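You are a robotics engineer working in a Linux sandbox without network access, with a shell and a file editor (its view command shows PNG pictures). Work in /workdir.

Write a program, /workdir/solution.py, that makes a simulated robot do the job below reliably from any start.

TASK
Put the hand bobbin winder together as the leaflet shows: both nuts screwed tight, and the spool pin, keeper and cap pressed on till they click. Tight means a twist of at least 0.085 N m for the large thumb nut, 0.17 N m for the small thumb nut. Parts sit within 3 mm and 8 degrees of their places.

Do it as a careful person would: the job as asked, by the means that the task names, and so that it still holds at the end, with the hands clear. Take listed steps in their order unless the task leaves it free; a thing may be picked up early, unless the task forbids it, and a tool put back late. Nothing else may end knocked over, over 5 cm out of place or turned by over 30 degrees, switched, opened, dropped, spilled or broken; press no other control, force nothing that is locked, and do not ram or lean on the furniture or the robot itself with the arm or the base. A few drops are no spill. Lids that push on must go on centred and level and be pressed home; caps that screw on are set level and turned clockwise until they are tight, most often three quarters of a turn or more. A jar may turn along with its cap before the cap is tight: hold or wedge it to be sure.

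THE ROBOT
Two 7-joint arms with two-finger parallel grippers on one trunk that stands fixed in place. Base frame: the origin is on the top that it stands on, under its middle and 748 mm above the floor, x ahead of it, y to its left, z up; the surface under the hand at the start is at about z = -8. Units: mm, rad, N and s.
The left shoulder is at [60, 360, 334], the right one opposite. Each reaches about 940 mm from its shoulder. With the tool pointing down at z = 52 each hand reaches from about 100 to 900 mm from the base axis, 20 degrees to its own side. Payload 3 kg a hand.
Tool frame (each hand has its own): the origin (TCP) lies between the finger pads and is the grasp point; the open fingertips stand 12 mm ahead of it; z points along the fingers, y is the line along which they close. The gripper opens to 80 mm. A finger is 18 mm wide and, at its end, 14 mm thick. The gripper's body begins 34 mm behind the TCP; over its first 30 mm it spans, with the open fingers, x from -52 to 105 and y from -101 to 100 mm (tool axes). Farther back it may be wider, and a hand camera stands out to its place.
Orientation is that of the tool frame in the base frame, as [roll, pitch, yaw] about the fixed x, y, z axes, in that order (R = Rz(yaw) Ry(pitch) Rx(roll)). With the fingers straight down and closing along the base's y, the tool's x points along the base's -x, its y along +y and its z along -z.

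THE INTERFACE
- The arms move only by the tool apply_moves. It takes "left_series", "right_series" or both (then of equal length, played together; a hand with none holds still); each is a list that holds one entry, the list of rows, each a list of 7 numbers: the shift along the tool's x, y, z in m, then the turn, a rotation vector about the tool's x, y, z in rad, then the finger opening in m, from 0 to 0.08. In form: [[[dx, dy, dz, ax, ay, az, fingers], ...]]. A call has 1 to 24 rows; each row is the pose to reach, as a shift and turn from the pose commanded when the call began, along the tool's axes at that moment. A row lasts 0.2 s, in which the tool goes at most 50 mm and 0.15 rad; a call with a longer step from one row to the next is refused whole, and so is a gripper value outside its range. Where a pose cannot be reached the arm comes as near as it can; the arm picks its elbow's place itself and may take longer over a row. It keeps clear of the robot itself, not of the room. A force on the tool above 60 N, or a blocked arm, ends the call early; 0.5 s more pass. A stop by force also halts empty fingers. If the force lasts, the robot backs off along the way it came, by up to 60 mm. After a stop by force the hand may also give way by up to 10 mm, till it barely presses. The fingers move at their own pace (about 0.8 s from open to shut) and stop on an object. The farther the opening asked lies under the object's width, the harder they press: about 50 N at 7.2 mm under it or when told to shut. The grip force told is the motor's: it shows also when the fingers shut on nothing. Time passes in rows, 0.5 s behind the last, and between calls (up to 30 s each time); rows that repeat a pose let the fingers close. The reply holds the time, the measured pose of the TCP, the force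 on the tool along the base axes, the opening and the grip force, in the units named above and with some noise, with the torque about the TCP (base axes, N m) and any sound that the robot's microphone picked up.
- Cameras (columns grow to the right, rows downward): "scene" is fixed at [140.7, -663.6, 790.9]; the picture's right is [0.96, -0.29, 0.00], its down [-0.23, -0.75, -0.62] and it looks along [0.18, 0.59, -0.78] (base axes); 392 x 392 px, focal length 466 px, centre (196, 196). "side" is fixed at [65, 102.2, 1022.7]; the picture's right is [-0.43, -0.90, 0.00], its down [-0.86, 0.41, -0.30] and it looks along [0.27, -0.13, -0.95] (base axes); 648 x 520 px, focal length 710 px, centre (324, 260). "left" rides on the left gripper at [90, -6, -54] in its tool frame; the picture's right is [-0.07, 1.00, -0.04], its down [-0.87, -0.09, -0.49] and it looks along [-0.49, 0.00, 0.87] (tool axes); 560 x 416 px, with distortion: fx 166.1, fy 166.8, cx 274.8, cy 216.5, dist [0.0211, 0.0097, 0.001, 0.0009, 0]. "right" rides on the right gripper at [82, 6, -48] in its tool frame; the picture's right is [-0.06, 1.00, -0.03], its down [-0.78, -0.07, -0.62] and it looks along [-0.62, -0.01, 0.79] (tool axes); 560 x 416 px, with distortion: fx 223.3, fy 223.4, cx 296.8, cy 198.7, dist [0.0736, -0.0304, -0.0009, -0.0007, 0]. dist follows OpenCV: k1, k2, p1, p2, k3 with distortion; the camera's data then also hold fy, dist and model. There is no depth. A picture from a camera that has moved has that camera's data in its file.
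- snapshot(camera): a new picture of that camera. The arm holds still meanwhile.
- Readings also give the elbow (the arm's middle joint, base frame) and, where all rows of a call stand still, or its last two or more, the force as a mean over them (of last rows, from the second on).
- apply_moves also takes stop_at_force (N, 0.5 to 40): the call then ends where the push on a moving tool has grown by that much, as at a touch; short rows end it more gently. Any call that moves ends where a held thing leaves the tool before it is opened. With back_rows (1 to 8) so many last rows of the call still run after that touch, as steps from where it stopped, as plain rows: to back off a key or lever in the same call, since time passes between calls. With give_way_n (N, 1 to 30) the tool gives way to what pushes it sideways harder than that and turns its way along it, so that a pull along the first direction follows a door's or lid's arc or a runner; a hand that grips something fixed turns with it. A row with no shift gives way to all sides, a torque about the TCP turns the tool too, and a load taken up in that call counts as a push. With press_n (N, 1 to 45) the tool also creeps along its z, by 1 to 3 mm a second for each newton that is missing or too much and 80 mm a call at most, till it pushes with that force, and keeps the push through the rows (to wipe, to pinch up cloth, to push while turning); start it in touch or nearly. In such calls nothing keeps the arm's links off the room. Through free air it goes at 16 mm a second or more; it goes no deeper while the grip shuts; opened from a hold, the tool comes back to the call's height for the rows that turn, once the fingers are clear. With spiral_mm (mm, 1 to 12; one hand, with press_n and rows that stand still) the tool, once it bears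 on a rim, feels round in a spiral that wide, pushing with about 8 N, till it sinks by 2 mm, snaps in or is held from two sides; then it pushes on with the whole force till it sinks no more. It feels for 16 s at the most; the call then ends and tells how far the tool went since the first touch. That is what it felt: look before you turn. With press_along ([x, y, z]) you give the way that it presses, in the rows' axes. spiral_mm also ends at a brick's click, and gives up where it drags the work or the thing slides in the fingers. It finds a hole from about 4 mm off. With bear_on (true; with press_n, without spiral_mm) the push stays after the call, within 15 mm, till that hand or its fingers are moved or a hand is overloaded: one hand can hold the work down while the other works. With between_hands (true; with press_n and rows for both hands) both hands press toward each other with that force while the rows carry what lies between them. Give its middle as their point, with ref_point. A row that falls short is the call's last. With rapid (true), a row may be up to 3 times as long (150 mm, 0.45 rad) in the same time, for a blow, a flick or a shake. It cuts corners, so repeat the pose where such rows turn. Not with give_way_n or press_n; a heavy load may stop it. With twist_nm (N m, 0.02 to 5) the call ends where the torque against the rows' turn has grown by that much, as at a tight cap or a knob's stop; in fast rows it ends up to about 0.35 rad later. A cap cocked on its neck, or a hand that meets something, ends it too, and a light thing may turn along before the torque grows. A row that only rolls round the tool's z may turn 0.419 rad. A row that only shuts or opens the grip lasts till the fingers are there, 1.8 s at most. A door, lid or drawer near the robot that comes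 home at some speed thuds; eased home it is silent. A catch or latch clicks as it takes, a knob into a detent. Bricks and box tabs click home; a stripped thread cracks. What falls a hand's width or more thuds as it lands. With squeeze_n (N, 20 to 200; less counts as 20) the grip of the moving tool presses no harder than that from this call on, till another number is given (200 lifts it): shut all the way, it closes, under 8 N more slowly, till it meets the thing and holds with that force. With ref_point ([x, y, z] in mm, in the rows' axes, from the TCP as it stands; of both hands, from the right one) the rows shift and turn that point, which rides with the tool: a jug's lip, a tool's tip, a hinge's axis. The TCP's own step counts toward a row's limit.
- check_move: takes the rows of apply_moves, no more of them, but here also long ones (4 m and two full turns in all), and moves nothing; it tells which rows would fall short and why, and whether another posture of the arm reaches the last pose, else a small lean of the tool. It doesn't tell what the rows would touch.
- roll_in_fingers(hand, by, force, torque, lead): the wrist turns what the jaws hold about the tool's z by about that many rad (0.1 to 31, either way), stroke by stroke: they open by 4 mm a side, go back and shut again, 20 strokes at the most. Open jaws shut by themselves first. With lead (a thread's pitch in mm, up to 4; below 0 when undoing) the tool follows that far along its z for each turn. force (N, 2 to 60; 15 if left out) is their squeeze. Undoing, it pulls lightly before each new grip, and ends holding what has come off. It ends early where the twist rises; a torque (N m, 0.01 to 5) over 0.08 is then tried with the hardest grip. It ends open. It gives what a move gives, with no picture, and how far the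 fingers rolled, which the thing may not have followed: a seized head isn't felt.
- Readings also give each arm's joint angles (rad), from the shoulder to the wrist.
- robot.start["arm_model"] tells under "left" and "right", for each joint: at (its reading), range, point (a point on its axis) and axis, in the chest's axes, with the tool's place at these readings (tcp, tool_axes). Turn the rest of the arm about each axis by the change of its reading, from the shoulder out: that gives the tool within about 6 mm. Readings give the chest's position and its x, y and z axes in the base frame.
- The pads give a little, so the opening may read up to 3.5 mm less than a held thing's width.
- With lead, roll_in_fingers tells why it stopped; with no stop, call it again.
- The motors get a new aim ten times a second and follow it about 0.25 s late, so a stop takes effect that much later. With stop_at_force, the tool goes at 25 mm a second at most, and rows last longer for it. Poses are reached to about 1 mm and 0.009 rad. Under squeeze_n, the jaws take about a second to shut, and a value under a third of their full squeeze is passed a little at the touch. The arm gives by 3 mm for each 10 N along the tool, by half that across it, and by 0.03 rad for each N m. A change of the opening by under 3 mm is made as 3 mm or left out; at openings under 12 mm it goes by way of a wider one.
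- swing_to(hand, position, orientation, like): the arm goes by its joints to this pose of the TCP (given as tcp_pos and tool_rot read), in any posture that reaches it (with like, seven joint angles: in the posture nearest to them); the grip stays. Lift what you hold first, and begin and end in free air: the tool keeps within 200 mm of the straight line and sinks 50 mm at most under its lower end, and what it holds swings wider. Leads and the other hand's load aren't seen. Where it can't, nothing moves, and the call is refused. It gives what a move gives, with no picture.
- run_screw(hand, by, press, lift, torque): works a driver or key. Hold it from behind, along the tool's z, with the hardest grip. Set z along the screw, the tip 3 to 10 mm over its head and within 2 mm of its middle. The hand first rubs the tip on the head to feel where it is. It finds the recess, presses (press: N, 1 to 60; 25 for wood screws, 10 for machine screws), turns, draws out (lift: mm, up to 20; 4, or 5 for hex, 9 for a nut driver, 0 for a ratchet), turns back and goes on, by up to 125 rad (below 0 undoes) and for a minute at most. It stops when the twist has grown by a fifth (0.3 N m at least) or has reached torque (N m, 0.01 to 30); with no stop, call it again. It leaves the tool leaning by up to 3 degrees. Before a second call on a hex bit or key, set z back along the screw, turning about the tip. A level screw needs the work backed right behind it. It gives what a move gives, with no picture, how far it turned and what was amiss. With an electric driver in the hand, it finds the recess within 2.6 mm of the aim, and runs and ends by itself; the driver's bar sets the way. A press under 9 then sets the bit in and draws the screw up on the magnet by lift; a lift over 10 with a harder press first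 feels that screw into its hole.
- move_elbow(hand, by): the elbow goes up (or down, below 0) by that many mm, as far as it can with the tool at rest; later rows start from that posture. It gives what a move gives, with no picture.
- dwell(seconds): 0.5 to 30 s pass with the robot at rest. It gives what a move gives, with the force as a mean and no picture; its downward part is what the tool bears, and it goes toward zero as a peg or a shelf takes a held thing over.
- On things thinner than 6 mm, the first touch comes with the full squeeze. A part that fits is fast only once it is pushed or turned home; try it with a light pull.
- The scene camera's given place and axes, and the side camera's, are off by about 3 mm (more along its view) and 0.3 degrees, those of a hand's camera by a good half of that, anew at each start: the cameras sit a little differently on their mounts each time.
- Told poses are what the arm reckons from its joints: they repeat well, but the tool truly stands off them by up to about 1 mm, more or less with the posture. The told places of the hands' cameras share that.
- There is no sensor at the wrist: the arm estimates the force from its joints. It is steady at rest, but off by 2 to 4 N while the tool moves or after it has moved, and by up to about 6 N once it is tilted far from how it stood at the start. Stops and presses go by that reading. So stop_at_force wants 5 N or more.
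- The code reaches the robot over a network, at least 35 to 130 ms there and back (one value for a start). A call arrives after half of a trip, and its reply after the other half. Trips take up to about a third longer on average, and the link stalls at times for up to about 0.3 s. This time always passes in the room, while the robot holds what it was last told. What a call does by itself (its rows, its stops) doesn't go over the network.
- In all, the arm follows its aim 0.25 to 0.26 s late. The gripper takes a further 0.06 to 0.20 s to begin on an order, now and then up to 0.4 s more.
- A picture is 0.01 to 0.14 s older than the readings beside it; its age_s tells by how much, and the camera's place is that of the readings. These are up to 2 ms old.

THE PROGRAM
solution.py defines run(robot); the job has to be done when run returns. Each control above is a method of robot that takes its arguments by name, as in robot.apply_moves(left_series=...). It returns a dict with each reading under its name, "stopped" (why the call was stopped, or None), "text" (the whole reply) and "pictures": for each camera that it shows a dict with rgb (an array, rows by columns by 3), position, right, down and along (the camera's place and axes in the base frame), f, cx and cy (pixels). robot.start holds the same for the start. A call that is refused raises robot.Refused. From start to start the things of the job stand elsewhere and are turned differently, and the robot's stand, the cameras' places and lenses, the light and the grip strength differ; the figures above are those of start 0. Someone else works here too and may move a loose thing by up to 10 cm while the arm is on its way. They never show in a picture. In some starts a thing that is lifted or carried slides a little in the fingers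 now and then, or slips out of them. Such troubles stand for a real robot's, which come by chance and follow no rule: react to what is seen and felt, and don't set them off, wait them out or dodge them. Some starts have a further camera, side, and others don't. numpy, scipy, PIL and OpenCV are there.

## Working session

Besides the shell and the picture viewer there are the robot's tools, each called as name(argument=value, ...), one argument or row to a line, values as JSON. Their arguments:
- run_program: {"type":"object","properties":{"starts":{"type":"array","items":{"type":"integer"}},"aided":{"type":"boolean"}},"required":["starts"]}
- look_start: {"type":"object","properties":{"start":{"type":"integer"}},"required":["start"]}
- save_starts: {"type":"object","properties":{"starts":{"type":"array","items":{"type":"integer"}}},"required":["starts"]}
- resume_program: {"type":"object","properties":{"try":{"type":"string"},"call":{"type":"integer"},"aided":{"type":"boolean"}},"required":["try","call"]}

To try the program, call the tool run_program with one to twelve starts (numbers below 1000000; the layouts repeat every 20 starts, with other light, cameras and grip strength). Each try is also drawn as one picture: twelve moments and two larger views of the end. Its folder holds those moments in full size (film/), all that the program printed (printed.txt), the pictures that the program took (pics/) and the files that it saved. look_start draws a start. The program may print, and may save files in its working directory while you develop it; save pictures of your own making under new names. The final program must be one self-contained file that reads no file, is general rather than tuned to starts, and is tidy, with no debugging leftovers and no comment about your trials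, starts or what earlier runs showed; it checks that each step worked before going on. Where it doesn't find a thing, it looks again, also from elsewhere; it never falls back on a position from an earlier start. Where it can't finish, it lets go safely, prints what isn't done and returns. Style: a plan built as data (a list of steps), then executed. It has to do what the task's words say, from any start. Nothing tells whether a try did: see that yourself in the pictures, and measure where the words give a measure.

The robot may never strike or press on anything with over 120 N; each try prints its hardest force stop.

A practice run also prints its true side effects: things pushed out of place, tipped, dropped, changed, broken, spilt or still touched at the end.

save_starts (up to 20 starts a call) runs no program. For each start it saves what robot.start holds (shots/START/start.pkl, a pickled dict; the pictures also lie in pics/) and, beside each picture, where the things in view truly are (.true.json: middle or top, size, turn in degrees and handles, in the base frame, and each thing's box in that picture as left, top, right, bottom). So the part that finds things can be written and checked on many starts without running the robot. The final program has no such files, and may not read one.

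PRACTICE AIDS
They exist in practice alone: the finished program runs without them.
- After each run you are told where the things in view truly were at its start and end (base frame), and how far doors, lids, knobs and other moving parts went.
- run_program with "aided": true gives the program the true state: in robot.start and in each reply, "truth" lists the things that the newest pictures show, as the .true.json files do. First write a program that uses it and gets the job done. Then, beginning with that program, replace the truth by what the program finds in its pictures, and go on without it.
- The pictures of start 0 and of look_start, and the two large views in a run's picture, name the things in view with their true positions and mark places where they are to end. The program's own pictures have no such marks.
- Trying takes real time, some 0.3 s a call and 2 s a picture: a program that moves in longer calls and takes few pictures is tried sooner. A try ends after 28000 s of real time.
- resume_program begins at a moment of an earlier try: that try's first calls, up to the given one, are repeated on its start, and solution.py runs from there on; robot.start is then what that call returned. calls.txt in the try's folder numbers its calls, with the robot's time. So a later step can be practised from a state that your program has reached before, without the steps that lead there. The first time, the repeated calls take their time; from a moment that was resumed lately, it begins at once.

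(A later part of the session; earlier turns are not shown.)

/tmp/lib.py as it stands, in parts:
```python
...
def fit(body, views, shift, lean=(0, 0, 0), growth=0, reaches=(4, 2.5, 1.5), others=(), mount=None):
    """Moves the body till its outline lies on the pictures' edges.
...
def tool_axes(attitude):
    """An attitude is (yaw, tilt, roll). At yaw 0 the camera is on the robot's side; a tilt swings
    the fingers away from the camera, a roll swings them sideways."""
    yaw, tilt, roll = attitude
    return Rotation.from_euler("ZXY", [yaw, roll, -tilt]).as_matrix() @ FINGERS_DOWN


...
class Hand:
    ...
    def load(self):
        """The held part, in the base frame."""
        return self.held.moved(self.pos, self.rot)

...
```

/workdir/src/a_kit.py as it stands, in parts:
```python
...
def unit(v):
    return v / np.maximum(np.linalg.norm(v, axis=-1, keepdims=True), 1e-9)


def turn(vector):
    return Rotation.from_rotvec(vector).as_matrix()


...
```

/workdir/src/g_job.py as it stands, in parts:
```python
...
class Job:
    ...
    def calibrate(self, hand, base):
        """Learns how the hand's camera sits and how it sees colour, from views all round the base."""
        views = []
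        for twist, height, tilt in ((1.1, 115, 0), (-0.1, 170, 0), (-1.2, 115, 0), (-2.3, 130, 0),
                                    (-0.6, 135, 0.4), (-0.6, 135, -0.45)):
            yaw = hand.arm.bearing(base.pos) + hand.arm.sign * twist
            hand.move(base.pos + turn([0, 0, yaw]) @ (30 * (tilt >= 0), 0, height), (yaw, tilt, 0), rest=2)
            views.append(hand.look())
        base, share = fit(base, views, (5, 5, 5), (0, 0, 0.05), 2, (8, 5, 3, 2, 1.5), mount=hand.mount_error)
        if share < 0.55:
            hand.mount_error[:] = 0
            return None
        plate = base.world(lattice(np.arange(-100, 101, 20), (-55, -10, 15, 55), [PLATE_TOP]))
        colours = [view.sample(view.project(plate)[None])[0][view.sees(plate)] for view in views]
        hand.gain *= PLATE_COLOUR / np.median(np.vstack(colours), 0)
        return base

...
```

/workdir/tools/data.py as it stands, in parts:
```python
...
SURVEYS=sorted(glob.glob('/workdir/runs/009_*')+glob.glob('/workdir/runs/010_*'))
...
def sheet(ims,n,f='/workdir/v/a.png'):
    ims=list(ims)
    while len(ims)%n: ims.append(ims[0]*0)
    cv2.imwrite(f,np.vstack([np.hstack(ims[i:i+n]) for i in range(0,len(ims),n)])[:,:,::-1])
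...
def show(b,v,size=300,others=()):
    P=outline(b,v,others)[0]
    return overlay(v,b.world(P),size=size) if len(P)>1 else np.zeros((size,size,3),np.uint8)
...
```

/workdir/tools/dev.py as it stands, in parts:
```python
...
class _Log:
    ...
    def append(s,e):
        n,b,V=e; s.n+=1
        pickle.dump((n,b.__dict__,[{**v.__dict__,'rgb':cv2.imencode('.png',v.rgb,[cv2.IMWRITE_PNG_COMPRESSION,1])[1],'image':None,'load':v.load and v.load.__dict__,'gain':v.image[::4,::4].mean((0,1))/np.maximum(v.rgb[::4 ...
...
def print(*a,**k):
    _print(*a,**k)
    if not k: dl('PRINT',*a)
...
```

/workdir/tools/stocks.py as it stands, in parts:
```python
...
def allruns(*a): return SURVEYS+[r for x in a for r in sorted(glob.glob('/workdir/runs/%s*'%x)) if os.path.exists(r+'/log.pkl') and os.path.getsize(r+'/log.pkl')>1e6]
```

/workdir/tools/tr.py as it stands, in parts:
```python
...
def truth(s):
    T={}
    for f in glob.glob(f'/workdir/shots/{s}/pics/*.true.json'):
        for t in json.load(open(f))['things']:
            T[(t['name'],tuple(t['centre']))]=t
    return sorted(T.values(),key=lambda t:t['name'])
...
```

```bash
cd /workdir && cat tools/dev.py tools/data.py build.sh dv py; cat tools/x_drop.py; cat tools/stocks.py tools/reg.py
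```

```text
# ======================= development harness =======================
import pickle, time as _t, traceback
np.set_printoptions(precision=2, suppress=True, linewidth=200)
class _Log:
    def __init__(s): s.n=0; s.f=open('log.pkl','wb')
    def __len__(s): return s.n
    def append(s,e):
        n,b,V=e; s.n+=1
        pickle.dump((n,b.__dict__,[{**v.__dict__,'rgb':cv2.imencode('.png',v.rgb,[cv2.IMWRITE_PNG_COMPRESSION,1])[1],'image':None,'load':v.load and v.load.__dict__,'gain':v.image[::4,::4].mean((0,1))/np.maximum(v.rgb[::4,::4].mean((0,1)),1e-6)} for v in V]),s.f); s.f.flush()
LOG=_Log(); _F=open('dev.txt','w'); _S=dict(t=0,n=0,truth=[])
def dl(*a):
    print('%4.0f #%d'%(_S['t'],_S['n']),*a,file=_F,flush=True)
def _extra(r):
    return ' | '.join(re.sub(r' in row.*force on the tool changed.*',' by force',l)[:230] for l in r['text'].split('\n') if not re.match(r'(left_|right_|chest|time|stops so far|head pan|left joints|right joints)',l))
class Spy:
    def __init__(s,robot): s._r=robot; s.start=robot.start; s.Refused=robot.Refused
    def __getattr__(s,name):
        f=getattr(s._r,name)
        def g(**k):
            r=f(**k); _S['n']+=1; _S['t']=r.get('time',_S['t'])
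            if r.get('truth'): _S['truth']=r['truth']
            if name!='snapshot':
                side=k.get('hand') or ('left' if 'left_series' in k else 'right'); e=_extra(r)
                o={a:b for a,b in k.items() if a in('press_n','spiral_mm','squeeze_n','twist_nm')}
                if e or o or name!='apply_moves': dl('   ',name,side,o or '',r[side+'_tcp_pos'],'F',r[side+'_ft_force'],'M',r[side+'_moment'][2],'w',r[side+'_grip_width'],e)
            return r
        return g
def wrapm(cls,name,after=None,before=None):
    f=getattr(cls,name)
    def g(*a,**k):
        if before: before(*a,**k)
        r=f(*a,**k)
        if after: after(r,*a,**k)
        return r
    setattr(cls,name,g)
def _tr(name,p):
    T=[t for t in _S['truth'] if t['name']==name]
    if not T: return ''
    t=min(T,key=lambda t:np.linalg.norm(t['centre']-p)); return 'TRUE-est %s tilt %s'%((t['centre']-p).round(1),t['tilt'])
_fit=fit
def fit(body,views,*a,**k):
    import sys
    r=_fit(body,views,*a,**k); who=sys._getframe(1).f_code.co_name
    if who not in('measure','<listcomp>','find_base','sight_load'):
        LOG.append((who+' '+body.name,r[0],views))
        d=r[0].pos-body.pos; w=Rotation.from_matrix(r[0].rot@body.rot.T).as_rotvec()*100
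        if body.name!='base': d=r[0].middle-body.middle
        if who=='sight_load': d=d@views[0].tool; w=w@views[0].tool
        dl('  fit',len(LOG)-1,who,body.name,'d',d,'w',w,'q %.2f'%r[1],'s %.4f'%r[0].scale if body.name=='base' else _tr(body.name,r[0].middle))
    return r
def _follow(r,sc,body,views,*a,**k):
    LOG.append(('follow '+body.name,r or body,views)); dl('  follow',len(LOG)-1,body.name,body.middle,'GONE' if r is None else '%s ax %s q %.2f %s'%(r.middle-body.middle,r.axis,sc.measure(r,views,[])[1],_tr(body.name,r.middle)))
wrapm(Scene,'follow',_follow)
wrapm(Scene,'take_stock',lambda r,sc,views,names:(LOG.append(('stock',sc.base,views)),dl('stock',len(LOG)-1,len(sc.loose),'of',len(names),[(b.name[-8:],*b.middle.round().astype(int).tolist(),*'L'*bool(b.lying)) for b in sc.loose])))
wrapm(Job,'carry_out',before=lambda j,st:dl('STEP',st.part))
wrapm(Job,'approach',lambda r,*a:dl('  stance',r[1].hand.side,r[1].pos,r[1].attitude,'cost %.1f'%r[1].cost))
wrapm(Job,'close_on',lambda r,j,h,*a:dl('  held',h.held.pos,'tilt %.3f'%upright_tilt(h.held)))
wrapm(Job,'lower',lambda r,j,h,st:dl('  lowered',j.scene.base.local(h.load.pos),'rest',st.rest,h.attitude))
wrapm(Job,'press_home',lambda r,j,h,st,*a:h.held and dl('  pressed',j.scene.base.local(h.load.pos),'seat',st.seat))
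def _inhand(r,h):
    T=[t for t in _S['truth'] if h.held is not None and t['name']==h.held.name]
    if T:
        t=min(T,key=lambda t:np.linalg.norm(t['centre']-h.load.middle)); d=(t['centre']-h.load.middle-3.7*UP*(t['name']=='crank wheel'))@h.rot
        if np.linalg.norm(d)>1.8 or abs(t['tilt']-np.degrees(np.arccos(h.load.axis[2])))>2.5: dl('  INHAND true-kin (tool)',d.round(1),'tilt',t['tilt'],'kin %.0f'%np.degrees(np.arccos(h.load.axis[2])))
wrapm(Hand,'look',_inhand)
def _sl(j,h,v): _S['hp']=h.held.pos.copy(); LOG.append(('load '+h.held.name,h.load,[v]))
wrapm(Job,'sight_load',lambda r,j,h,v:dl('  sight_load',len(LOG)-1,h.held.pos-_S['hp']),_sl)
_print=print
def print(*a,**k):
    _print(*a,**k)
    if not k: dl('PRINT',*a)
wrapm(Hand,'play',lambda r,h,*a,**k: np.linalg.norm(h.aim-h.pos)>5 and dl('    off aim',h.side,h.pos-h.aim,h.pos,h.attitude,h.joints))
wrapm(Job,'carry_out',lambda r,j,st:_S.setdefault('ok',[]).append(st.part))
_run=run
def run(robot):
    t0=_t.time()
    try: _run(Spy(robot))
    except Exception as e:
        dl(traceback.format_exc()); print('EXC',repr(e)[:200])
    finally:
        print('confirmed',len(_S.get('ok',[])),'real %.0f cpu %.0f mem %d'%(_t.time()-t0,_t.process_time(),__import__('resource').getrusage(0).ru_maxrss/1024))
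import sys,glob,pickle,os,time
sys.path[:0]=['/tmp','/workdir/tools']
os.system('cat /workdir/src/[a-y]_*.py > /tmp/lib_%d.py && mv /tmp/lib_%d.py /tmp/lib.py'%(os.getpid(),os.getpid()))
sys.dont_write_bytecode=True
from lib import *
import lib,tr
np.set_printoptions(precision=2,suppress=True,linewidth=170)
def mkview(d):
    if d['rgb'].ndim<3: d['rgb']=cv2.imdecode(d['rgb'],1)
    pic=dict(rgb=d['rgb'],f=d['focal'][0],fy=d['focal'][1],cx=d['centre'][0],cy=d['centre'][1],dist=d['dist'],position=d['told'][0],right=d['told'][1][:,0],down=d['told'][1][:,1],along=d['told'][1][:,2])
    v=View(pic,d['tcp'],d['tool'],d['opening'],np.zeros(6),d.get('gain',1.0)); v.pos,v.axes=d['pos'],d['axes']; v.load=d.get('load') and mkbody(d['load']); return v
def mkbody(b): return Body(b['name'],b['pos'],b['rot'],b['scale'],b['rows'])
class load:
    def __init__(s,r):
        if '/' not in r: r='/workdir/runs/'+r
        f=open(r+'/log.pkl','rb'); s.E=[]
        while 1:
            try: e=pickle.load(f)
            except Exception: break
            s.E+=e if isinstance(e,list) else [e]
    def __len__(s): return len(s.E)
    def __getitem__(s,i):
        n,b,V=s.E[i]; return n,mkbody(b),[mkview(dict(v)) for v in V]
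SURVEYS=sorted(glob.glob('/workdir/runs/009_*')+glob.glob('/workdir/runs/010_*'))
def survey(r):
    L=load(r); return L[0][2]+L[2][2],L[1][2]+L[3][2],L[1][1],pickle.load(open(r+'/truth.pkl','rb'))
def sheet(ims,n,f='/workdir/v/a.png'):
    ims=list(ims)
    while len(ims)%n: ims.append(ims[0]*0)
    cv2.imwrite(f,np.vstack([np.hstack(ims[i:i+n]) for i in range(0,len(ims),n)])[:,:,::-1])
def crop(v,p,half,size=80):
    q=v.project(np.array(p,float)); k=size/(2*half*v.focal[0]/np.linalg.norm(p-v.pos))
    M=np.array([[k,0,size/2-k*q[0]],[0,k,size/2-k*q[1]]]); return cv2.warpAffine(v.rgb,M,(size,size),flags=cv2.INTER_CUBIC)[::-1,::-1].copy()
def overlay(v,P,pad=15,size=300):
    q=v.project(P); lo=q.min(0)-pad; hi=q.max(0)+pad; k=size/(hi-lo).max(); m=(lo+hi)/2
    M=np.array([[k,0,size/2-k*m[0]],[0,k,size/2-k*m[1]]])
    im=cv2.warpAffine(v.rgb,M,(size,size),flags=cv2.INTER_CUBIC); im=(255*(im/255.)**0.75).astype(np.uint8)
    for p in q*k+M[:,2]: im[min(size-1,int(round(p[1]))),min(size-1,int(round(p[0])))]=(0,255,0)
    return im[::-1,::-1].copy()
def show(b,v,size=300,others=()):
    P=outline(b,v,others)[0]
    return overlay(v,b.world(P),size=size) if len(P)>1 else np.zeros((size,size,3),np.uint8)
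def white(C,base):
    P=base.world([(x,y,21) for x in range(-100,101,20) for y in (-55,-10,15,55)])
    return np.median(np.vstack([v.sample(v.project(P)[None])[0][v.sees(P)] for v in C]),0)
def balanced(r):
    V,C,base,T=survey(r)
    for k in (0,6):
        w=white(C[k:k+6],base)
        for v in V[k:k+6]+C[k:k+6]: v.image=(v.image/w*[170,165,140]).astype(np.float32)
    return V,C,base,T
#!/bin/sh
# ./build.sh        -> final solution.py ; ./build.sh dev [extra.py] -> with the development harness
cd /workdir; cat src/[a-z]_*.py > solution.py
[ "$1" = dev ] && cat tools/dev.py $2 >> solution.py
python3 -m py_compile solution.py && rm -rf __pycache__; wc -l solution.py
#!/bin/sh
# dv RUN [from-pattern]: compact dev log
sed -n "/${2:-STEP}/,\$p" /workdir/runs/$1/dev.txt | grep -v "^    \|^  File" | sed 's/apply_moves //; s/  */ /g; s/\[ /[/g; s/, /,/g; s/; the commanded pose is now the measured one//' | cut -c1-${W:-210}
#!/bin/sh
# run a script from stdin with tools/data.py preloaded
export OMP_NUM_THREADS=1 PYTHONPATH=$PYTHONPATH:/workdir/tools PYTHONDONTWRITEBYTECODE=1
f=$(mktemp /tmp/sXXXX.py); (echo "from data import *"; cat) > $f; cd /workdir; python3 $f "$@"; rm $f

# stress test: lets parts fall on the way
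import random
_lower=Job.lower; _dropped=set()
def lower(job,hand,step):
    k=PLAN.index(step)
    if k in _S['which'] and k not in _dropped:
        _dropped.add(k); R=_S['rng']
        st=seat_stance(job.scene,hand,step,upright_tilt(hand.held)); t=R.random()**2*0.8
        p=hand.aim+t*(st.pos-hand.aim); p[2]=job.scene.level+(HOVER+20 if t>0.15 else R.uniform(70,135))+(step.grip if step.part in LONG else 0)*0.6
        a=hand.attitude+t*(st.attitude-hand.attitude)
        if _S['tip']: a[1]=-1.0; a[0]=hand.arm.easy_yaw(p); p[2]=max(p[2],job.scene.level+130)
        job.travel(hand,p,a); hand.held=None; hand.grip(hand.width+PLAY+10); job.hands[0].robot.dwell(seconds=2)
        r=hand.robot.snapshot(camera=hand.side)
        dl('DROP',step.part,p,[(np.array(t['centre']).round(),t['tilt']) for t in r['truth'] if t['name']==step.part])
        raise Trouble('dropped on purpose')
    return _lower(job,hand,step)
Job.lower=lower
_run0=_run
def _run(robot):
    R=_S['rng']=random.Random(int(robot.start['pictures']['scene']['rgb'].sum())); _S['tip']=R.random()<TIP
    _S['which']=R.sample(range(int(_S['tip']),12),5 if _S['tip'] else 7); dl('PLANNED',_S['tip'],sorted(_S['which']))
    _run0(robot)
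TIP=0.4
from data import *
def stock(r):
    if r in SURVEYS: V,C,base,T=balanced(r)
    else:
        L=load(r); n,base,V=next(x for x in L if x[0]=='stock')
        if r.split('/')[-1]<'015':
          for k in (0,1):
            w=white(L[k][2],base)
            for v in V[6*k:6*k+6]: v.image=(v.rgb/w*[170,165,140]).astype(np.float32)
    return V,base,tr.truth(int(r.split('start')[1])%20)
def allruns(*a): return SURVEYS+[r for x in a for r in sorted(glob.glob('/workdir/runs/%s*'%x)) if os.path.exists(r+'/log.pkl') and os.path.getsize(r+'/log.pkl')>1e6]
from stocks import *
from multiprocessing import Pool
names=[s.part for s in PLAN]+['holder']*2
def one(r):
    V,base,T=stock(r)
    C={}; g0=Scene.guesses
    def g(s,name,*a):
        for c,b in g0(s,name,*a):
            if any(x['name']==name and np.linalg.norm((x['centre']-b.middle)[:2])<12 for x in T): C[name]=max(C.get(name,0),c)
            yield c,b
    Scene.guesses=g
    t=time.time(); sc=Scene(base,V); sc.take_stock(V,names); out=[]; Scene.guesses=g0
    for b in sc.loose:
        if b.name!='holder':
            e=min(np.linalg.norm((x['centre']-b.middle)[:2]) for x in T if x['name']==b.name)
            if e>3 or b.lying!=(b.name=='spool pin'): out.append((b.name,round(e),bool(b.lying)))
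    lf=[x for x in T if 'leaflet' in x['name']][0]
    return r[-11:],len(sc.loose),out,set(names)-{b.name for b in sc.loose} or '',sc.leaflet.flat(np.array(lf['centre'])).round(),round(time.time()-t),' '.join('%2d'%(100*C.get(n,0)) for n in list(LOOKS)[:-1])
print(list(LOOKS))
with Pool(2) as p:
    for x in p.imap(one,[r for r in allruns(*sys.argv[1:]) if any(r.split('/')[-1].startswith(a) for a in sys.argv[1:])]): print(*x,flush=True)
```

```bash
cd /workdir && cat runs/030_start107/dev.txt | cut -c1-220; ./py <<'E'
L=load('030_start107')
ims=[]
for i in range(len(L)):
    n,b,V=L[i]
    print(i,n,b.pos,b.scale,np.arctan2(b.rot[1,0],b.rot[0,0]),len(V))
T=tr.truth(7)
print([ (t['name'],t['centre']) for t in T if 'base' in t['name']])
n,b,V=L[len(L)-1]
sheet([show(b,v,400) for v in V],3)
E
```

```text
   0 #0 PLANNED True [1, 2, 6, 10, 11]
  11 #5     swing_to right  [359.9, -620.4, 290.3] F [0.5, -1.0, 1.2] M 0.02 w 79.9 
  37 #21   fit 0 calibrate base d [-1.97 -0.32 -0.29] w [ 0.    0.   -0.19] q 0.82 s 0.9719
  80 #50   fit 1 calibrate base d [ 2.96  3.47 -7.79] w [0.   0.   2.99] q 0.48 s 1.0112
 106 #66   fit 2 calibrate base d [  3.06   3.44 -10.  ] w [0.   0.   3.38] q 0.46 s 1.0222
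 106 #66 PRINT Stopped: the winder's base could not be measured. Not done: crank wheel, large thumb nut, drive spindle, long-arm bobbin, bobbin keeper, tension disc, tension disc, tension spring, small thumb nut, spool p
 106 #66 PRINT confirmed 0 real 122 cpu 6 mem 189
0 calibrate base [329.94 -68.65   2.55] 0.9718652694680457 -1.6552975588689405 6
1 calibrate base [328.11 -68.45  -2.29] 1.0111661196767423 -1.6261723491622349 6
2 calibrate base [328.19 -68.66  -4.91] 1.0221740407123356 -1.6222850029357176 6
[('winder base', [330.0, -69.0, 41.0])]
```

View /workdir/v/a.png

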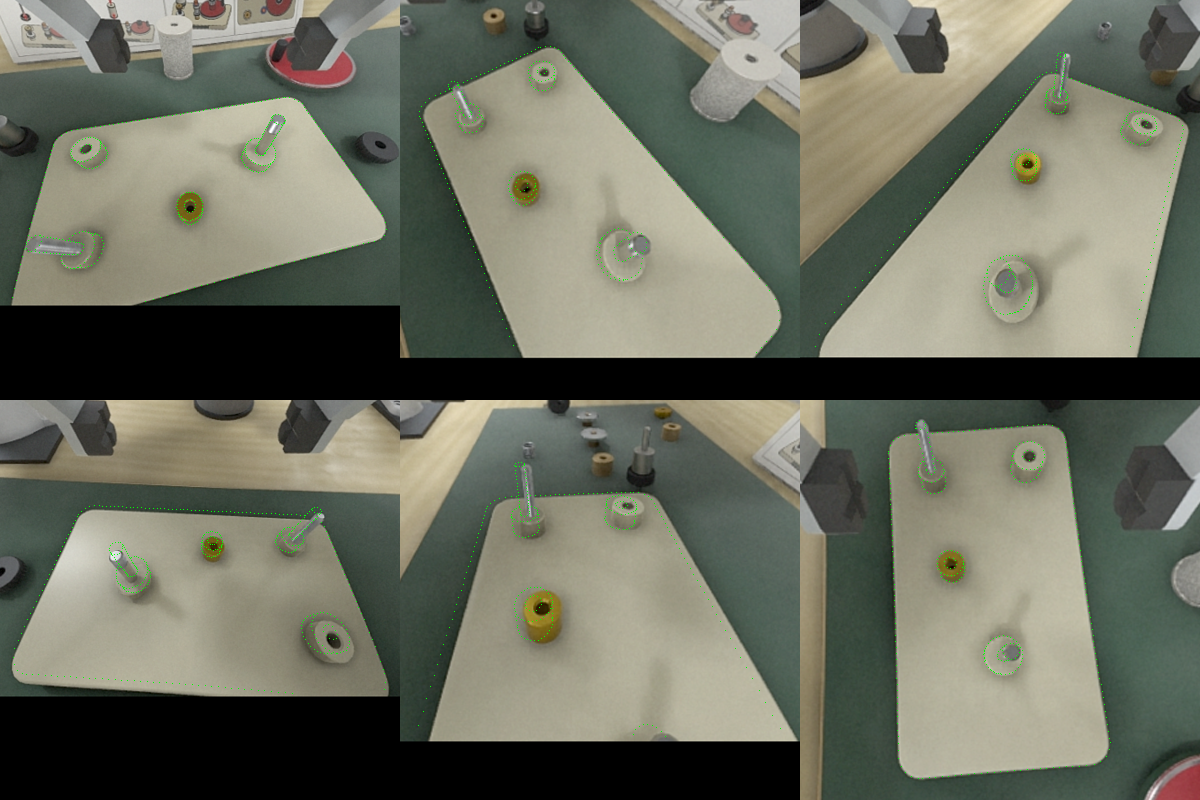

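```bash
cd /workdir && ./py <<'E'
L=load('030_start107')
b0=L[0][1]
for i in (1,2):
    n,b,V=L[i]
    for name,g in (('left',b0),('init',replace(b0,pos=[325.1,-72.1,5.1])),):
      for reaches in ((8,5,3,2,1.5),(12,8,5,3,2,1.5),(16,12,8,5,3,2,1.5),(12,12,8,8,5,3,2,1.5)):
        m=np.zeros(6)
        t=time.time(); r,q=fit(g,V,(5,5,5),(0,0,0.05),2,reaches,mount=m)
        print(i,name,reaches,r.pos,'%.4f q %.2f'%(r.scale,q),m,round(time.time()-t,1))
E
```

```text
1 left (8, 5, 3, 2, 1.5) [330.16 -68.56   3.05] 0.9678 q 0.84 [-5.3   2.89  0.16 -0.19  0.2   0.04] 0.7
1 left (12, 8, 5, 3, 2, 1.5) [330.16 -68.56   3.04] 0.9678 q 0.84 [-5.3   2.89  0.16 -0.19  0.2   0.04] 0.8
1 left (16, 12, 8, 5, 3, 2, 1.5) [330.16 -68.55   3.06] 0.9678 q 0.84 [-5.31  2.89  0.15 -0.19  0.2   0.04] 0.7
1 left (12, 12, 8, 8, 5, 3, 2, 1.5) [330.16 -68.55   3.06] 0.9678 q 0.84 [-5.31  2.89  0.15 -0.19  0.2   0.04] 0.8
1 init (8, 5, 3, 2, 1.5) [328.34 -68.77  -3.59] 1.0113 q 0.47 [-0.33  0.64 -0.34 -0.63  2.   -2.3 ] 1.0
1 init (12, 8, 5, 3, 2, 1.5) [330.16 -68.56   3.08] 0.9677 q 0.84 [-5.31  2.89  0.15 -0.19  0.2   0.04] 0.8
1 init (16, 12, 8, 5, 3, 2, 1.5) [330.16 -68.55   3.07] 0.9677 q 0.84 [-5.31  2.89  0.15 -0.19  0.2   0.04] 0.9
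1 init (12, 12, 8, 8, 5, 3, 2, 1.5) [330.15 -68.56   3.08] 0.9677 q 0.84 [-5.31  2.89  0.15 -0.19  0.2   0.04] 0.9
2 left (8, 5, 3, 2, 1.5) [330.32 -68.71   3.15] 0.9678 q 0.87 [-5.17  2.88  0.11 -0.27  0.19  0.01] 0.9
2 left (12, 8, 5, 3, 2, 1.5) [330.32 -68.71   3.16] 0.9678 q 0.87 [-5.19  2.89  0.11 -0.26  0.19  0.01] 0.8
2 left (16, 12, 8, 5, 3, 2, 1.5) [330.33 -68.71   3.18] 0.9677 q 0.87 [-5.2   2.89  0.1  -0.26  0.19  0.01] 0.8
2 left (12, 12, 8, 8, 5, 3, 2, 1.5) [330.33 -68.71   3.17] 0.9677 q 0.87 [-5.2   2.9   0.11 -0.26  0.18  0.01] 0.9
2 init (8, 5, 3, 2, 1.5) [327.75 -68.48  -3.62] 1.0222 q 0.45 [ 1.26  0.59 -2.17 -0.76  2.36 -3.  ] 1.1
2 init (12, 8, 5, 3, 2, 1.5) [330.32 -68.71   3.18] 0.9677 q 0.87 [-5.19  2.88  0.1  -0.26  0.19  0.  ] 0.8
2 init (16, 12, 8, 5, 3, 2, 1.5) [330.32 -68.71   3.18] 0.9677 q 0.87 [-5.2   2.89  0.1  -0.26  0.19  0.  ] 0.8
2 init (12, 12, 8, 8, 5, 3, 2, 1.5) [330.32 -68.71   3.18] 0.9677 q 0.87 [-5.19  2.89  0.1  -0.26  0.19  0.  ] 1.0
```

```bash
cd /workdir && ./py <<'E'
from stocks import *
from multiprocessing import Pool
R=[r for r in allruns('024','029','030') if r not in SURVEYS]
SEQ=((8,5,3,2,1.5),(12,8,5,3,2,1.5),(16,12,8,5,3,2,1.5),(20,16,12,8,8,5,3,2,1.5))
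def one(r):
    L=load(r); rng=np.random.default_rng(len(r)+int(r.split('start')[1])); out=[];ms=[]
    for i in (0,1):
        n,b,V=L[i]
        if not n.startswith('calib'): continue
        m=np.zeros(6); b,q0=fit(L[0][1],V,(5,5,5),(0,0,0.05),2,SEQ[2],mount=m); ms.append((m.copy(),q0))
        true=[(v.pos.copy(),v.axes.copy()) for v in V]
        for k in range(2):
            e=unit(rng.normal(size=3))*rng.uniform(5,9); w=rng.normal(size=3)*0.004
            for v,(p,a) in zip(V,true): v.told=(p-v.tool@e,a@turn(w))
            g=replace(b,pos=b.pos-tool_axes((0,-0.45,0))@e+rng.normal(size=3))
            row=[]
            for s in SEQ:
                m=np.zeros(6); c,q=fit(g,V,(5,5,5),(0,0,0.05),2,s,mount=m); row.append((np.linalg.norm(c.pos-b.pos)<0.7,q))
            out.append(row)
    return out,ms
with Pool(2) as p: res=p.map(one,R)
A=np.array([x for o,_ in res for x in o]); print(A.shape,A[...,0].mean(0))
for j in range(len(SEQ)): print(SEQ[j],'bad q',np.sort(A[A[:,j,0]==0,j,1])[-6:],'good q min',np.sort(A[A[:,j,0]==1,j,1])[:3])
M=np.array([m for _,ms in res for m,q in ms]); print(M.std(0),abs(M).max(0))
E
```

```text
(84, 4, 2) [0.54 0.9  1.   1.  ]
(8, 5, 3, 2, 1.5) bad q [0.51 0.53 0.53 0.53 0.58 0.67] good q min [0.76 0.76 0.76]
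(12, 8, 5, 3, 2, 1.5) bad q [0.43 0.44 0.48 0.5  0.52 0.54] good q min [0.76 0.76 0.76]
(16, 12, 8, 5, 3, 2, 1.5) bad q [] good q min [0.76 0.76 0.76]
(20, 16, 12, 8, 8, 5, 3, 2, 1.5) bad q [] good q min [0.76 0.76 0.76]
[1.68 1.02 1.86 0.22 0.19 0.22] [5.31 3.42 4.94 0.52 0.57 0.45]
```

```bash
cd /workdir && python3 - <<'E'
import sys; sys.path.insert(0,'/workdir/tools'); from ed import *
sub('g','''2, (8, 5, 3, 2, 1.5), mount=hand.mount_error)
        if share < 0.55:''','''2, (20, 16, 12, 8, 5, 3, 2, 1.5),
                          mount=hand.mount_error)
        if share < 0.6:''')
E
./dv 030_start103 "STEP tension disc" | grep -v swing_to | head -60; grep -n "off aim" runs/030_start103/dev.txt | cut -c1-220
```

```text
1044 #562 STEP tension disc
1068 #575 follow 61 tension disc [332.67 253.4 23.58] [0.18 0.04 -0.34] ax [0. 0. 1.] q 0.82 TRUE-est [0.2 -0.4 0.8] tilt 0
1068 #575 stance left [333.26 253.61 32.64] [-2.76 0.15 0. ] cost 3.2
1076 #579 left {'squeeze_n': 200.0} [333.5,253.3,32.4] F [-0.3,-0.1,-0.9] M 0.0 w 31.0 
1076 #579 held [1.13 -0. 11.48] tilt 0.146
1086 #587 fit 62 locate_base base d [1.07 -0.2 0.2 ] w [0. 0. 0.18] q 0.76 s 0.9635
1086 #587 sight_load 63 [0. 0. 0.]
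1096 #590 left [264.5,80.8,54.5] F [-1.2,-0.9,0.2] M 0.11 w 31.0 stopped by force
1096 #590 lowered [-80.04 -34.2 34.9 ] rest 34.8 [-1.52 0.14 -0. ]
1103 #597 fit 64 locate_base base d [-0.14 0.2 0.23] w [0. 0. 0.13] q 0.77 s 0.9614
1103 #597 fit 65 <genexpr> tension disc d [-0.26 -0.03 -0.45] w [0. 0. 0.] q 0.71 TRUE-est [-0.4 0.8 1. ] tilt 0
1103 #597 STEP tension disc
1110 #604 follow 66 tension disc [333.58 321.07 23.16] [0.22 -0.12 -0.77] ax [0. 0. 1.] q 0.84 TRUE-est [-0.8 0. 1.6] tilt 0
1110 #604 stance left [334.59 319.91 33.78] [-0.93 -0.45 0. ] cost 4.4
1120 #609 left {'squeeze_n': 200.0} [334.4,320.1,33.1] F [-0.6,-0.5,0.3] M 0.03 w 31.0 
1120 #609 held [-4.71 0. 12.24] tilt -0.447
1128 #612 left [287.5,200.7,145.4] F [1.6,0.1,-0.7] M 0.05 w 31.0 left hand out of reach,approached as far as the arm can: row 16 (row 16: joint 2,4 at its end (1 is at the shoulder); short by 9.0 mm and 0.122 
1141 #616 left [267.5,134.8,166.0] F [1.0,0.4,2.1] M 0.08 w 31.0 left hand out of reach,approached as far as the arm can: row 18 (row 18: joint 4 at its end (1 is at the shoulder); short by 10.0 mm and 0.105 ra
1149 #619 PRINT tension disc: the left arm fell short of its goal
1161 #624 left [371.3,-224.3,24.5] F [1.0,-0.7,1.2] M 0.08 w 31.0 stopped by force
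1185 #638 follow 67 tension disc [371.66 -223.31 11.81] [-1.55 1.29 0.09] ax [0. 0. 1.] q 0.78 TRUE-est [-0.1 0. 0.1] tilt 0
1185 #638 stance right [370.11 -222.02 22.75] [1.2 0. 0. ] cost 3.7
1196 #644 right {'squeeze_n': 200.0} [370.2,-221.7,22.8] F [0.7,-0.8,-1.4] M 0.32 w 30.6 
1196 #644 held [0.34 -0. 13.26] tilt 0.001
1208 #653 fit 68 locate_base base d [-0.52 -0.4 -0.05] w [0. 0. -0.11] q 0.87 s 0.9652
1208 #653 sight_load 69 [0. 0. 0.]
1222 #659 right [264.0,80.7,61.3] F [0.4,-1.5,0.1] M 0.15 w 30.6 stopped by force
1222 #659 lowered [-80.39 -33.73 39.89] rest 40.2 [2.53 0.01 -0. ]
1230 #666 fit 70 locate_base base d [-0.21 0.01 0.14] w [0. 0. -0.09] q 0.91 s 0.9654
1230 #666 fit 71 <genexpr> tension disc d [0.16 0.34 1.17] w [0. 0. 0.] q 0.74 TRUE-est [-0.1 0.4 -0.5] tilt 0
1230 #666 STEP tension spring
1236 #673 follow 72 tension spring [278.48 191.56 17.38] [-0.63 0.85 -0.07] ax [0. 0. 1.] q 0.75 TRUE-est [0.2 -0.4 -0.3] tilt 0
1236 #673 stance right [277.67 192.82 25.9 ] [1.98 -0.15 0. ] cost 3.1
1247 #679 right {'squeeze_n': 20} [277.8,193.1,25.6] F [0.0,-0.4,-0.6] M 0.3 w 13.9 
1247 #679 held [-1.69 0. 15.73] tilt -0.148
1252 #684 fit 73 locate_base base d [-0.22 0.18 -0.26] w [0. 0. -0.19] q 0.86 s 0.9657
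1252 #684 sight_load 74 [0. 0. 0.]
1263 #688 right [264.2,81.4,68.7] F [0.6,-0.9,0.4] M 0.25 w 13.9 stopped by force
1263 #688 lowered [-80.19 -33.4 45.03] rest 44.6 [1.72 -0.15 -0. ]
1271 #695 fit 75 locate_base base d [-0.08 -0.06 0.22] w [0. 0. -0.17] q 0.87 s 0.9648
1271 #695 fit 76 <genexpr> tension spring d [-0.09 -0.11 0.55] w [0. 0. 0.] q 0.61 TRUE-est [0.1 -0.3 0.3] tilt 0
1271 #695 STEP small thumb nut
1301 #710 follow 77 small thumb nut [285.73 -171.15 16.36] [1.26 0.06 0.1 ] ax [0. 0. 1.] q 0.78 TRUE-est [-1. 0.1 -0.5] tilt 0
1301 #710 stance left [286.99 -171.09 25.57] [-4.35 0. 0. ] cost 1.9
1317 #719 left {'squeeze_n': 200.0} [287.3,-171.3,26.0] F [-0.1,0.2,0.9] M 0.06 w 22.9 
1317 #719 held [-0.28 0. 16.28] tilt 0.002
1321 #722 left [286.7,-171.1,141.3] F [-1.4,-0.7,0.5] M -0.16 w 41.8 heard: thud
1324 #723 dwell right [359.7,-620.2,289.9] F [0.4,0.5,-2.0] M 0.2 w 79.9 
1324 #724 DROP small thumb nut [286.58 -171.1 140.92] [(array([294.,-167.,16.]),0)]
1324 #724 PRINT small thumb nut: dropped on purpose
1355 #740 fit 78 locate_base base d [1.05 0.08 -0.34] w [0. 0. 0.56] q 0.92 s 0.9639
1355 #740 fit 79 <genexpr> small thumb nut d [-0.06 -0.73 -0.72] w [0. 0. 0.] q 0.19 TRUE-est [29.4 -246.5 -57.9] tilt 0
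1355 #740 fit 80 <genexpr> small thumb nut d [0.55 -1.11 -1.79] w [0. 0. 0.] q 0.16 TRUE-est [28.8 -246.2 -59.8] tilt 0
1355 #740 fit 81 <genexpr> small thumb nut d [1.14 -1.43 1.18] w [0. 0. 0.] q 0.21 TRUE-est [28.2 -245.8 -65.8] tilt 0
1355 #740 fit 82 <genexpr> small thumb nut d [1.12 -1.54 -0.68] w [0. 0. 0.] q 0.21 TRUE-est [28.3 -245.7 -67. ] tilt 0
1380 #753 fit 83 locate_base base d [-0.87 -0.01 0.06] w [0. 0. -0.29] q 0.91 s 0.9658
1380 #753 fit 84 <genexpr> small thumb nut d [-0.55 0.82 -0.03] w [0. 0. 0.] q 0.30 TRUE-est [30.6 -248.3 -58.8] tilt 0
1380 #753 fit 85 <genexpr> small thumb nut d [-0.5 0.52 -1.41] w [0. 0. 0.] q 0.31 TRUE-est [30.6 -248. -60.4] tilt 0
1380 #753 fit 86 <genexpr> small thumb nut d [-0.64 0.04 3.08] w [0. 0. 0.] q 0.26 TRUE-est [30.7 -247.5 -67.9] tilt 0
1380 #753 fit 87 <genexpr> small thumb nut d [-0.19 1.12 0.15] w [0. 0. 0.] q 0.24 TRUE-est [30.3 -248.6 -68. ] tilt 0
127: 769 #388     off aim right [3.78 0.62 3.45] [297.1 361.7 147.9] [2.04 0.   0.  ] [ 0.84  1.    0.66  1.18 -0.61  1.15 -0.52]
```

```bash
cd /workdir && ./dv 030_start110 "STEP large thumb" | grep -v swing_to | head -90; grep -n "off aim" runs/030_start110/dev.txt | cut -c1-220
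```

```text
 158 #95 STEP large thumb nut
 167 #104 follow 8 large thumb nut [535.36 -255.1 6.76] [0.29 0.53 -0.27] ax [0. 0. 1.] q 0.67 TRUE-est [-0.7 -0.4 0.5] tilt 0
 167 #104 stance right [535.65 -254.57 14.69] [1. 0. 0.] cost 1.3
 177 #110 right {'squeeze_n': 200.0} [535.5,-254.7,14.4] F [0.4,1.5,0.3] M 0.03 w 26.9 
 177 #110 held [-0.22 -0. 14.55] tilt -0.002
 185 #114 right [415.5,-147.7,154.6] F [-0.2,1.9,1.2] M -0.09 w 45.8 heard: thud
 187 #115 dwell right [415.5,-147.7,154.6] F [-0.2,1.8,1.2] M -0.1 w 45.8 
 187 #116 DROP large thumb nut [415.45 -146.87 154.73] [(array([391.,-246.,7.]),180)]
 187 #116 PRINT large thumb nut: dropped on purpose
 213 #131 fit 9 locate_base base d [0.17 -0.22 -0.22] w [0. 0. 0.08] q 0.93 s 0.9495
 213 #131 fit 10 <genexpr> large thumb nut d [-0.47 -0.88 -0.12] w [0. 0. 0.] q 0.36 TRUE-est [28.6 -145. -61. ] tilt 180
 213 #131 fit 11 <genexpr> large thumb nut d [-0.49 -0.74 -2.35] w [0. 0. 0.] q 0.34 TRUE-est [28.6 -145.1 -61.8] tilt 180
 213 #131 fit 12 <genexpr> large thumb nut d [0.11 -0.86 -3.08] w [0. 0. 0.] q 0.26 TRUE-est [28. -145. -64.1] tilt 180
 213 #131 fit 13 <genexpr> large thumb nut d [0.04 -0.24 3.79] w [0. 0. 0.] q 0.25 TRUE-est [28.1 -145.6 -73.9] tilt 180
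 238 #144 fit 14 locate_base base d [-0.07 0.09 -0.2 ] w [0. 0. 0.01] q 0.87 s 0.9521
 238 #144 fit 15 <genexpr> large thumb nut d [-0.28 1.33 -0.71] w [0. 0. 0.] q 0.29 TRUE-est [28.5 -147.2 -60.4] tilt 180
 238 #144 fit 16 <genexpr> large thumb nut d [-0.23 1.27 -3.29] w [0. 0. 0.] q 0.28 TRUE-est [28.4 -147.1 -60.8] tilt 180
 238 #144 fit 17 <genexpr> large thumb nut d [-0.24 1.15 -5.06] w [0. 0. 0.] q 0.24 TRUE-est [28.4 -147. -62.1] tilt 180
 238 #144 fit 18 <genexpr> large thumb nut d [-0.4 0.6 2.06] w [0. 0. 0.] q 0.17 TRUE-est [28.6 -146.5 -72.2] tilt 180
 292 #181 stock 19 11 of 11 [('m bobbin',308,241,5),('pool cap',548,-390,8),('n keeper',327,-262,6),('humb nut',482,-383,6),('ge spool',467,14,30),('ion disc',369,195,14),('ion disc',363,261,14),('pool pin',414
 304 #188 follow 20 large thumb nut [390.19 -246.4 5.73] [0.67 0.28 -2.81] ax [0. 0. 1.] q 0.59 TRUE-est [0.1 0.1 4.1] tilt 180
 304 #188 stance right [390.86 -246.11 13.03] [1.12 0. 0. ] cost 1.5
 314 #193 right {'squeeze_n': 200.0} [391.1,-246.5,13.1] F [1.0,1.5,2.0] M 0.0 w 26.2 
 314 #193 held [-0.24 0. 16.82] tilt -0.000
 322 #199 INHAND true-kin (tool) [-0.1 -0.2 -4. ] tilt 180 kin 0
 323 #201 INHAND true-kin (tool) [-0.4 -0. -4.1] tilt 180 kin 0
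 323 #201 fit 21 locate_base base d [-0.04 0.06 0.47] w [0. 0. -0.02] q 0.89 s 0.9499
 323 #201 sight_load 22 [0. 0. 0.]
 339 #209 right [362.4,-100.4,83.9] F [0.0,1.0,3.0] M 0.15 w 26.2 stopped by force
 339 #209 lowered [50.18 3.58 71.05] rest 73 [2.09 -0. 0. ]
 357 #216 roll_in_fingers right [362.6,-100.6,80.2] F [1.5,0.3,-1.1] M -0.02 w 41.6 fingers rolled: 3.002 | strokes: 2
 368 #218 roll_in_fingers right [362.0,-100.6,81.4] F [0.7,1.6,-1.8] M -0.07 w 41.6 fingers rolled: 3.002 | strokes: 2
 380 #220 roll_in_fingers right [362.0,-100.5,80.5] F [0.7,1.2,0.6] M 0.02 w 41.9 fingers rolled: 3.002 | strokes: 2
 391 #222 roll_in_fingers right [361.9,-100.3,81.3] F [0.4,1.7,0.0] M 0.0 w 42.1 fingers rolled: 3.002 | strokes: 2
 403 #224 roll_in_fingers right [362.0,-100.5,80.1] F [2.1,0.2,-1.0] M 0.05 w 41.9 fingers rolled: 3.002 | strokes: 2
 414 #226 roll_in_fingers right [362.4,-100.5,81.2] F [0.3,-0.5,0.0] M -0.05 w 41.6 fingers rolled: 3.002 | strokes: 2
 425 #228 roll_in_fingers right [362.5,-100.4,80.2] F [1.5,1.4,-1.0] M 0.02 w 41.6 fingers rolled: 3.002 | strokes: 2
 437 #230 roll_in_fingers right [362.3,-100.3,80.4] F [0.3,1.3,-0.2] M 0.07 w 41.6 fingers rolled: 3.002 | strokes: 2
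 449 #232 roll_in_fingers right [361.7,-100.6,81.2] F [0.8,0.3,-1.0] M 0.09 w 41.9 fingers rolled: 3.002 | strokes: 2
 460 #234 roll_in_fingers right [362.5,-100.3,80.6] F [2.8,1.1,1.4] M 0.07 w 42.1 fingers rolled: 3.002 | strokes: 2
 472 #236 roll_in_fingers right [361.9,-100.4,79.7] F [1.2,0.7,-1.4] M 0.01 w 41.9 fingers rolled: 3.002 | strokes: 2
 483 #238 roll_in_fingers right [362.2,-100.4,80.7] F [1.2,2.0,-0.3] M 0.15 w 41.4 fingers rolled: 3.002 | strokes: 2
 494 #240 roll_in_fingers right [362.1,-100.1,80.8] F [1.2,1.3,-1.1] M 0.12 w 41.4 fingers rolled: 3.002 | strokes: 2
 506 #242 roll_in_fingers right [362.4,-100.2,80.1] F [1.5,0.4,0.3] M 0.1 w 41.4 fingers rolled: 3.002 | strokes: 2
 517 #244 roll_in_fingers right [362.3,-100.2,81.7] F [1.0,1.7,-0.9] M 0.05 w 41.4 fingers rolled: 3.002 | strokes: 2
 533 #246 roll_in_fingers right [362.7,-100.3,80.1] F [0.8,1.4,-0.7] M 0.08 w 41.4 fingers rolled: 0.384 | strokes: 2 | stopped: the twist at the wrist rose to the torque asked for
 536 #248 right {'squeeze_n': 200} [362.4,-100.5,80.7] F [-1.0,2.0,0.0] M -0.05 w 26.0 
 540 #249 right {'twist_nm': 0.2905} [362.5,-100.5,80.7] F [0.5,1.2,0.8] M 0.09 w 26.0 stopped in row 11 (right hand): the torque grew by the amount asked
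 544 #252 right {'squeeze_n': 200} [362.8,-99.6,80.8] F [-0.4,1.2,0.4] M 0.09 w 26.0 
 546 #253 right {'twist_nm': 0.2905} [362.8,-99.6,80.8] F [-0.3,1.0,0.4] M 0.23 w 26.0 stopped in row 3 (right hand): the torque grew by the amount asked
 554 #261 fit 23 locate_base base d [0.19 0.24 -0.15] w [0. 0. -0.28] q 0.88 s 0.9500
 554 #261 fit 24 <genexpr> large thumb nut d [-0.2 -0.38 -3.34] w [0. 0. 0.] q 0.72 TRUE-est [0.4 0.2 4. ] tilt 180
 554 #261 PRINT large thumb nut: it is not seen at its place
 579 #276 fit 25 locate_base base d [0.27 -0.49 0.12] w [0. 0. -0.] q 0.92 s 0.9491
 579 #276 fit 26 <genexpr> large thumb nut d [-0.19 0.24 -2.23] w [0. 0. 0.] q 0.82 TRUE-est [0.1 -0. 2.9] tilt 180
 579 #276 fit 27 <genexpr> large thumb nut d [-0.17 0.28 -4.98] w [0. 0. 0.] q 0.81 TRUE-est [0.1 -0.1 2.6] tilt 180
 579 #276 fit 28 <genexpr> large thumb nut d [-0.14 0.32 -7.79] w [0. 0. 0.] q 0.81 TRUE-est [0.1 -0.1 2.4] tilt 180
 579 #276 fit 29 <genexpr> large thumb nut d [-0.16 0.51 0.71] w [0. 0. 0.] q 0.50 TRUE-est [0.1 -0.3 -9.1] tilt 180
 609 #286 roll_in_fingers left [363.6,-100.4,80.7] F [-1.2,0.3,3.0] M 0.09 w 41.4 fingers rolled: 0.017 | strokes: 2 | stopped: the twist at the wrist rose to the torque asked for
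 612 #288 left {'squeeze_n': 200} [362.7,-100.0,81.2] F [-0.8,-0.2,1.0] M 0.23 w 26.0 
 615 #289 left {'twist_nm': 0.2905} [362.8,-100.0,81.1] F [-1.3,-0.1,1.1] M 0.32 w 26.0 stopped in row 11 (left hand): the torque grew by the amount asked
 619 #292 left {'squeeze_n': 200} [362.8,-99.9,81.1] F [-0.2,0.9,1.0] M 0.15 w 26.0 
 620 #293 left {'twist_nm': 0.2905} [362.8,-99.9,81.1] F [-0.1,0.4,1.4] M 0.28 w 26.0 stopped in row 4 (left hand): the torque grew by the amount asked
 627 #300 fit 30 locate_base base d [-0.07 0.21 0.24] w [0. 0. 0.07] q 0.91 s 0.9477
 627 #300 fit 31 <genexpr> large thumb nut d [-0.03 0.37 -2.84] w [0. 0. 0.] q 0.67 TRUE-est [0. -0.4 3.3] tilt 180
 627 #300 STEP drive spindle
 634 #307 follow 32 drive spindle [501.92 131.9 30.84] [0.21 1.15 0.29] ax [0. 0. 1.] q 0.83 TRUE-est [-0.1 -0. 0.9] tilt 0
 634 #307 stance left [502.13 133.05 41.23] [-0.46 0. 0. ] cost 1.8
 648 #314 left {'squeeze_n': 200.0} [502.2,132.8,40.4] F [-0.5,1.4,0.5] M 0.18 w 16.1 
 648 #314 held [0.34 0. 40.58] tilt 0.004
 657 #323 fit 33 locate_base base d [-0.08 0.22 -0.1 ] w [0. 0. -0.16] q 0.90 s 0.9496
 657 #323 sight_load 34 [0. 0. 0.]
 666 #326 left [330.7,-43.4,61.3] F [-1.3,1.0,1.2] M 0.17 w 16.1 stopped by force
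 666 #326 lowered [-11.99 -25.17 22.14] rest 21.8 [-0.97 0.01 -0. ]
 674 #333 fit 35 locate_base base d [-0.15 -0.27 -0.14] w [0. 0. -0.01] q 0.91 s 0.9501
 674 #333 fit 36 <genexpr> drive spindle d [0.2 -0.13 0.36] w [0. 0. 0.] q 0.90 TRUE-est [0.2 -0.5 0.1] tilt 0
 674 #333 STEP long-arm bobbin
 701 #348 follow 37 long-arm bobbin [307.54 241.3 5.48] [0.24 1.23 0.61] ax [0. 0. 1.] q 0.80 TRUE-est [0.2 0.5 -1.1] tilt 0
 701 #348 stance right [307.78 242.54 14.2 ] [1.17 0. 0. ] cost 1.9
 710 #353 right {'squeeze_n': 200.0} [307.9,242.7,13.8] F [0.8,1.5,0.5] M 0.23 w 22.8 
 710 #353 held [0.29 -0. 13.02] tilt 0.007
 716 #355 right [308.0,230.5,118.4] F [-1.1,1.5,0.0] M 0.0 w 22.8 right hand out of reach,approached as far as the arm can: row 11 (row 11: the arm would meet the other arm; short by 4.0 mm and 0.052 rad)
 716 #355 off aim right [-0.91 2.09 -11.33] [308. 230.5 118.4] [1.96 -1. 0. ] [0.95 1.33 0.94 0.8 -1.19 2.16 -0.32]
 716 #356 right [308.7,230.1,118.2] F [-0.9,1.8,0.0] M -0.04 w 22.8 right hand out of reach,approached as far as the arm can: row 1 (row 1: the arm would meet the other arm; short by 32.0 mm and 0.0 rad)
 726 #359 right [298.5,206.5,156.3] F [0.1,0.7,1.3] M -0.05 w 22.5 right hand out of reach,approached as far as the arm can: row 9 (row 9: the arm would meet the other arm; short by 11.0 mm and 0.052 rad)
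 732 #362 PRINT long-arm bobbin: the right arm fell short of its goal
 745 #368 right [395.3,-409.9,13.8] F [0.3,0.8,-0.8] M 0.04 w 22.5 stopped by force
 762 #379 follow 38 long-arm bobbin [395.16 -410.03 5.04] [-0.09 -0.13 1.03] ax [0. 0. 1.] q 0.78 TRUE-est [-0.1 0.2 -1.1] tilt 0
 762 #379 stance right [395.06 -410.16 14.18] [0.64 0. 0. ] cost 1.4
 773 #385 right {'squeeze_n': 200.0} [395.1,-410.3,14.4] F [0.9,1.8,1.2] M 0.09 w 22.5 
127: 716 #355     off aim right [ -0.91   2.09 -11.33] [308.  230.5 118.4] [ 1.96 -1.    0.  ] [ 0.95  1.33  0.94  0.8  -1.19  2.16 -0.32]
311:1511 #793     off aim right [ 2.38  3.04 -6.2 ] [379.9  30.3 104.5] [ 1.67  0.02 -0.  ] [ 1.19  0.29 -0.28  2.4   0.21  0.45 -0.94]
```

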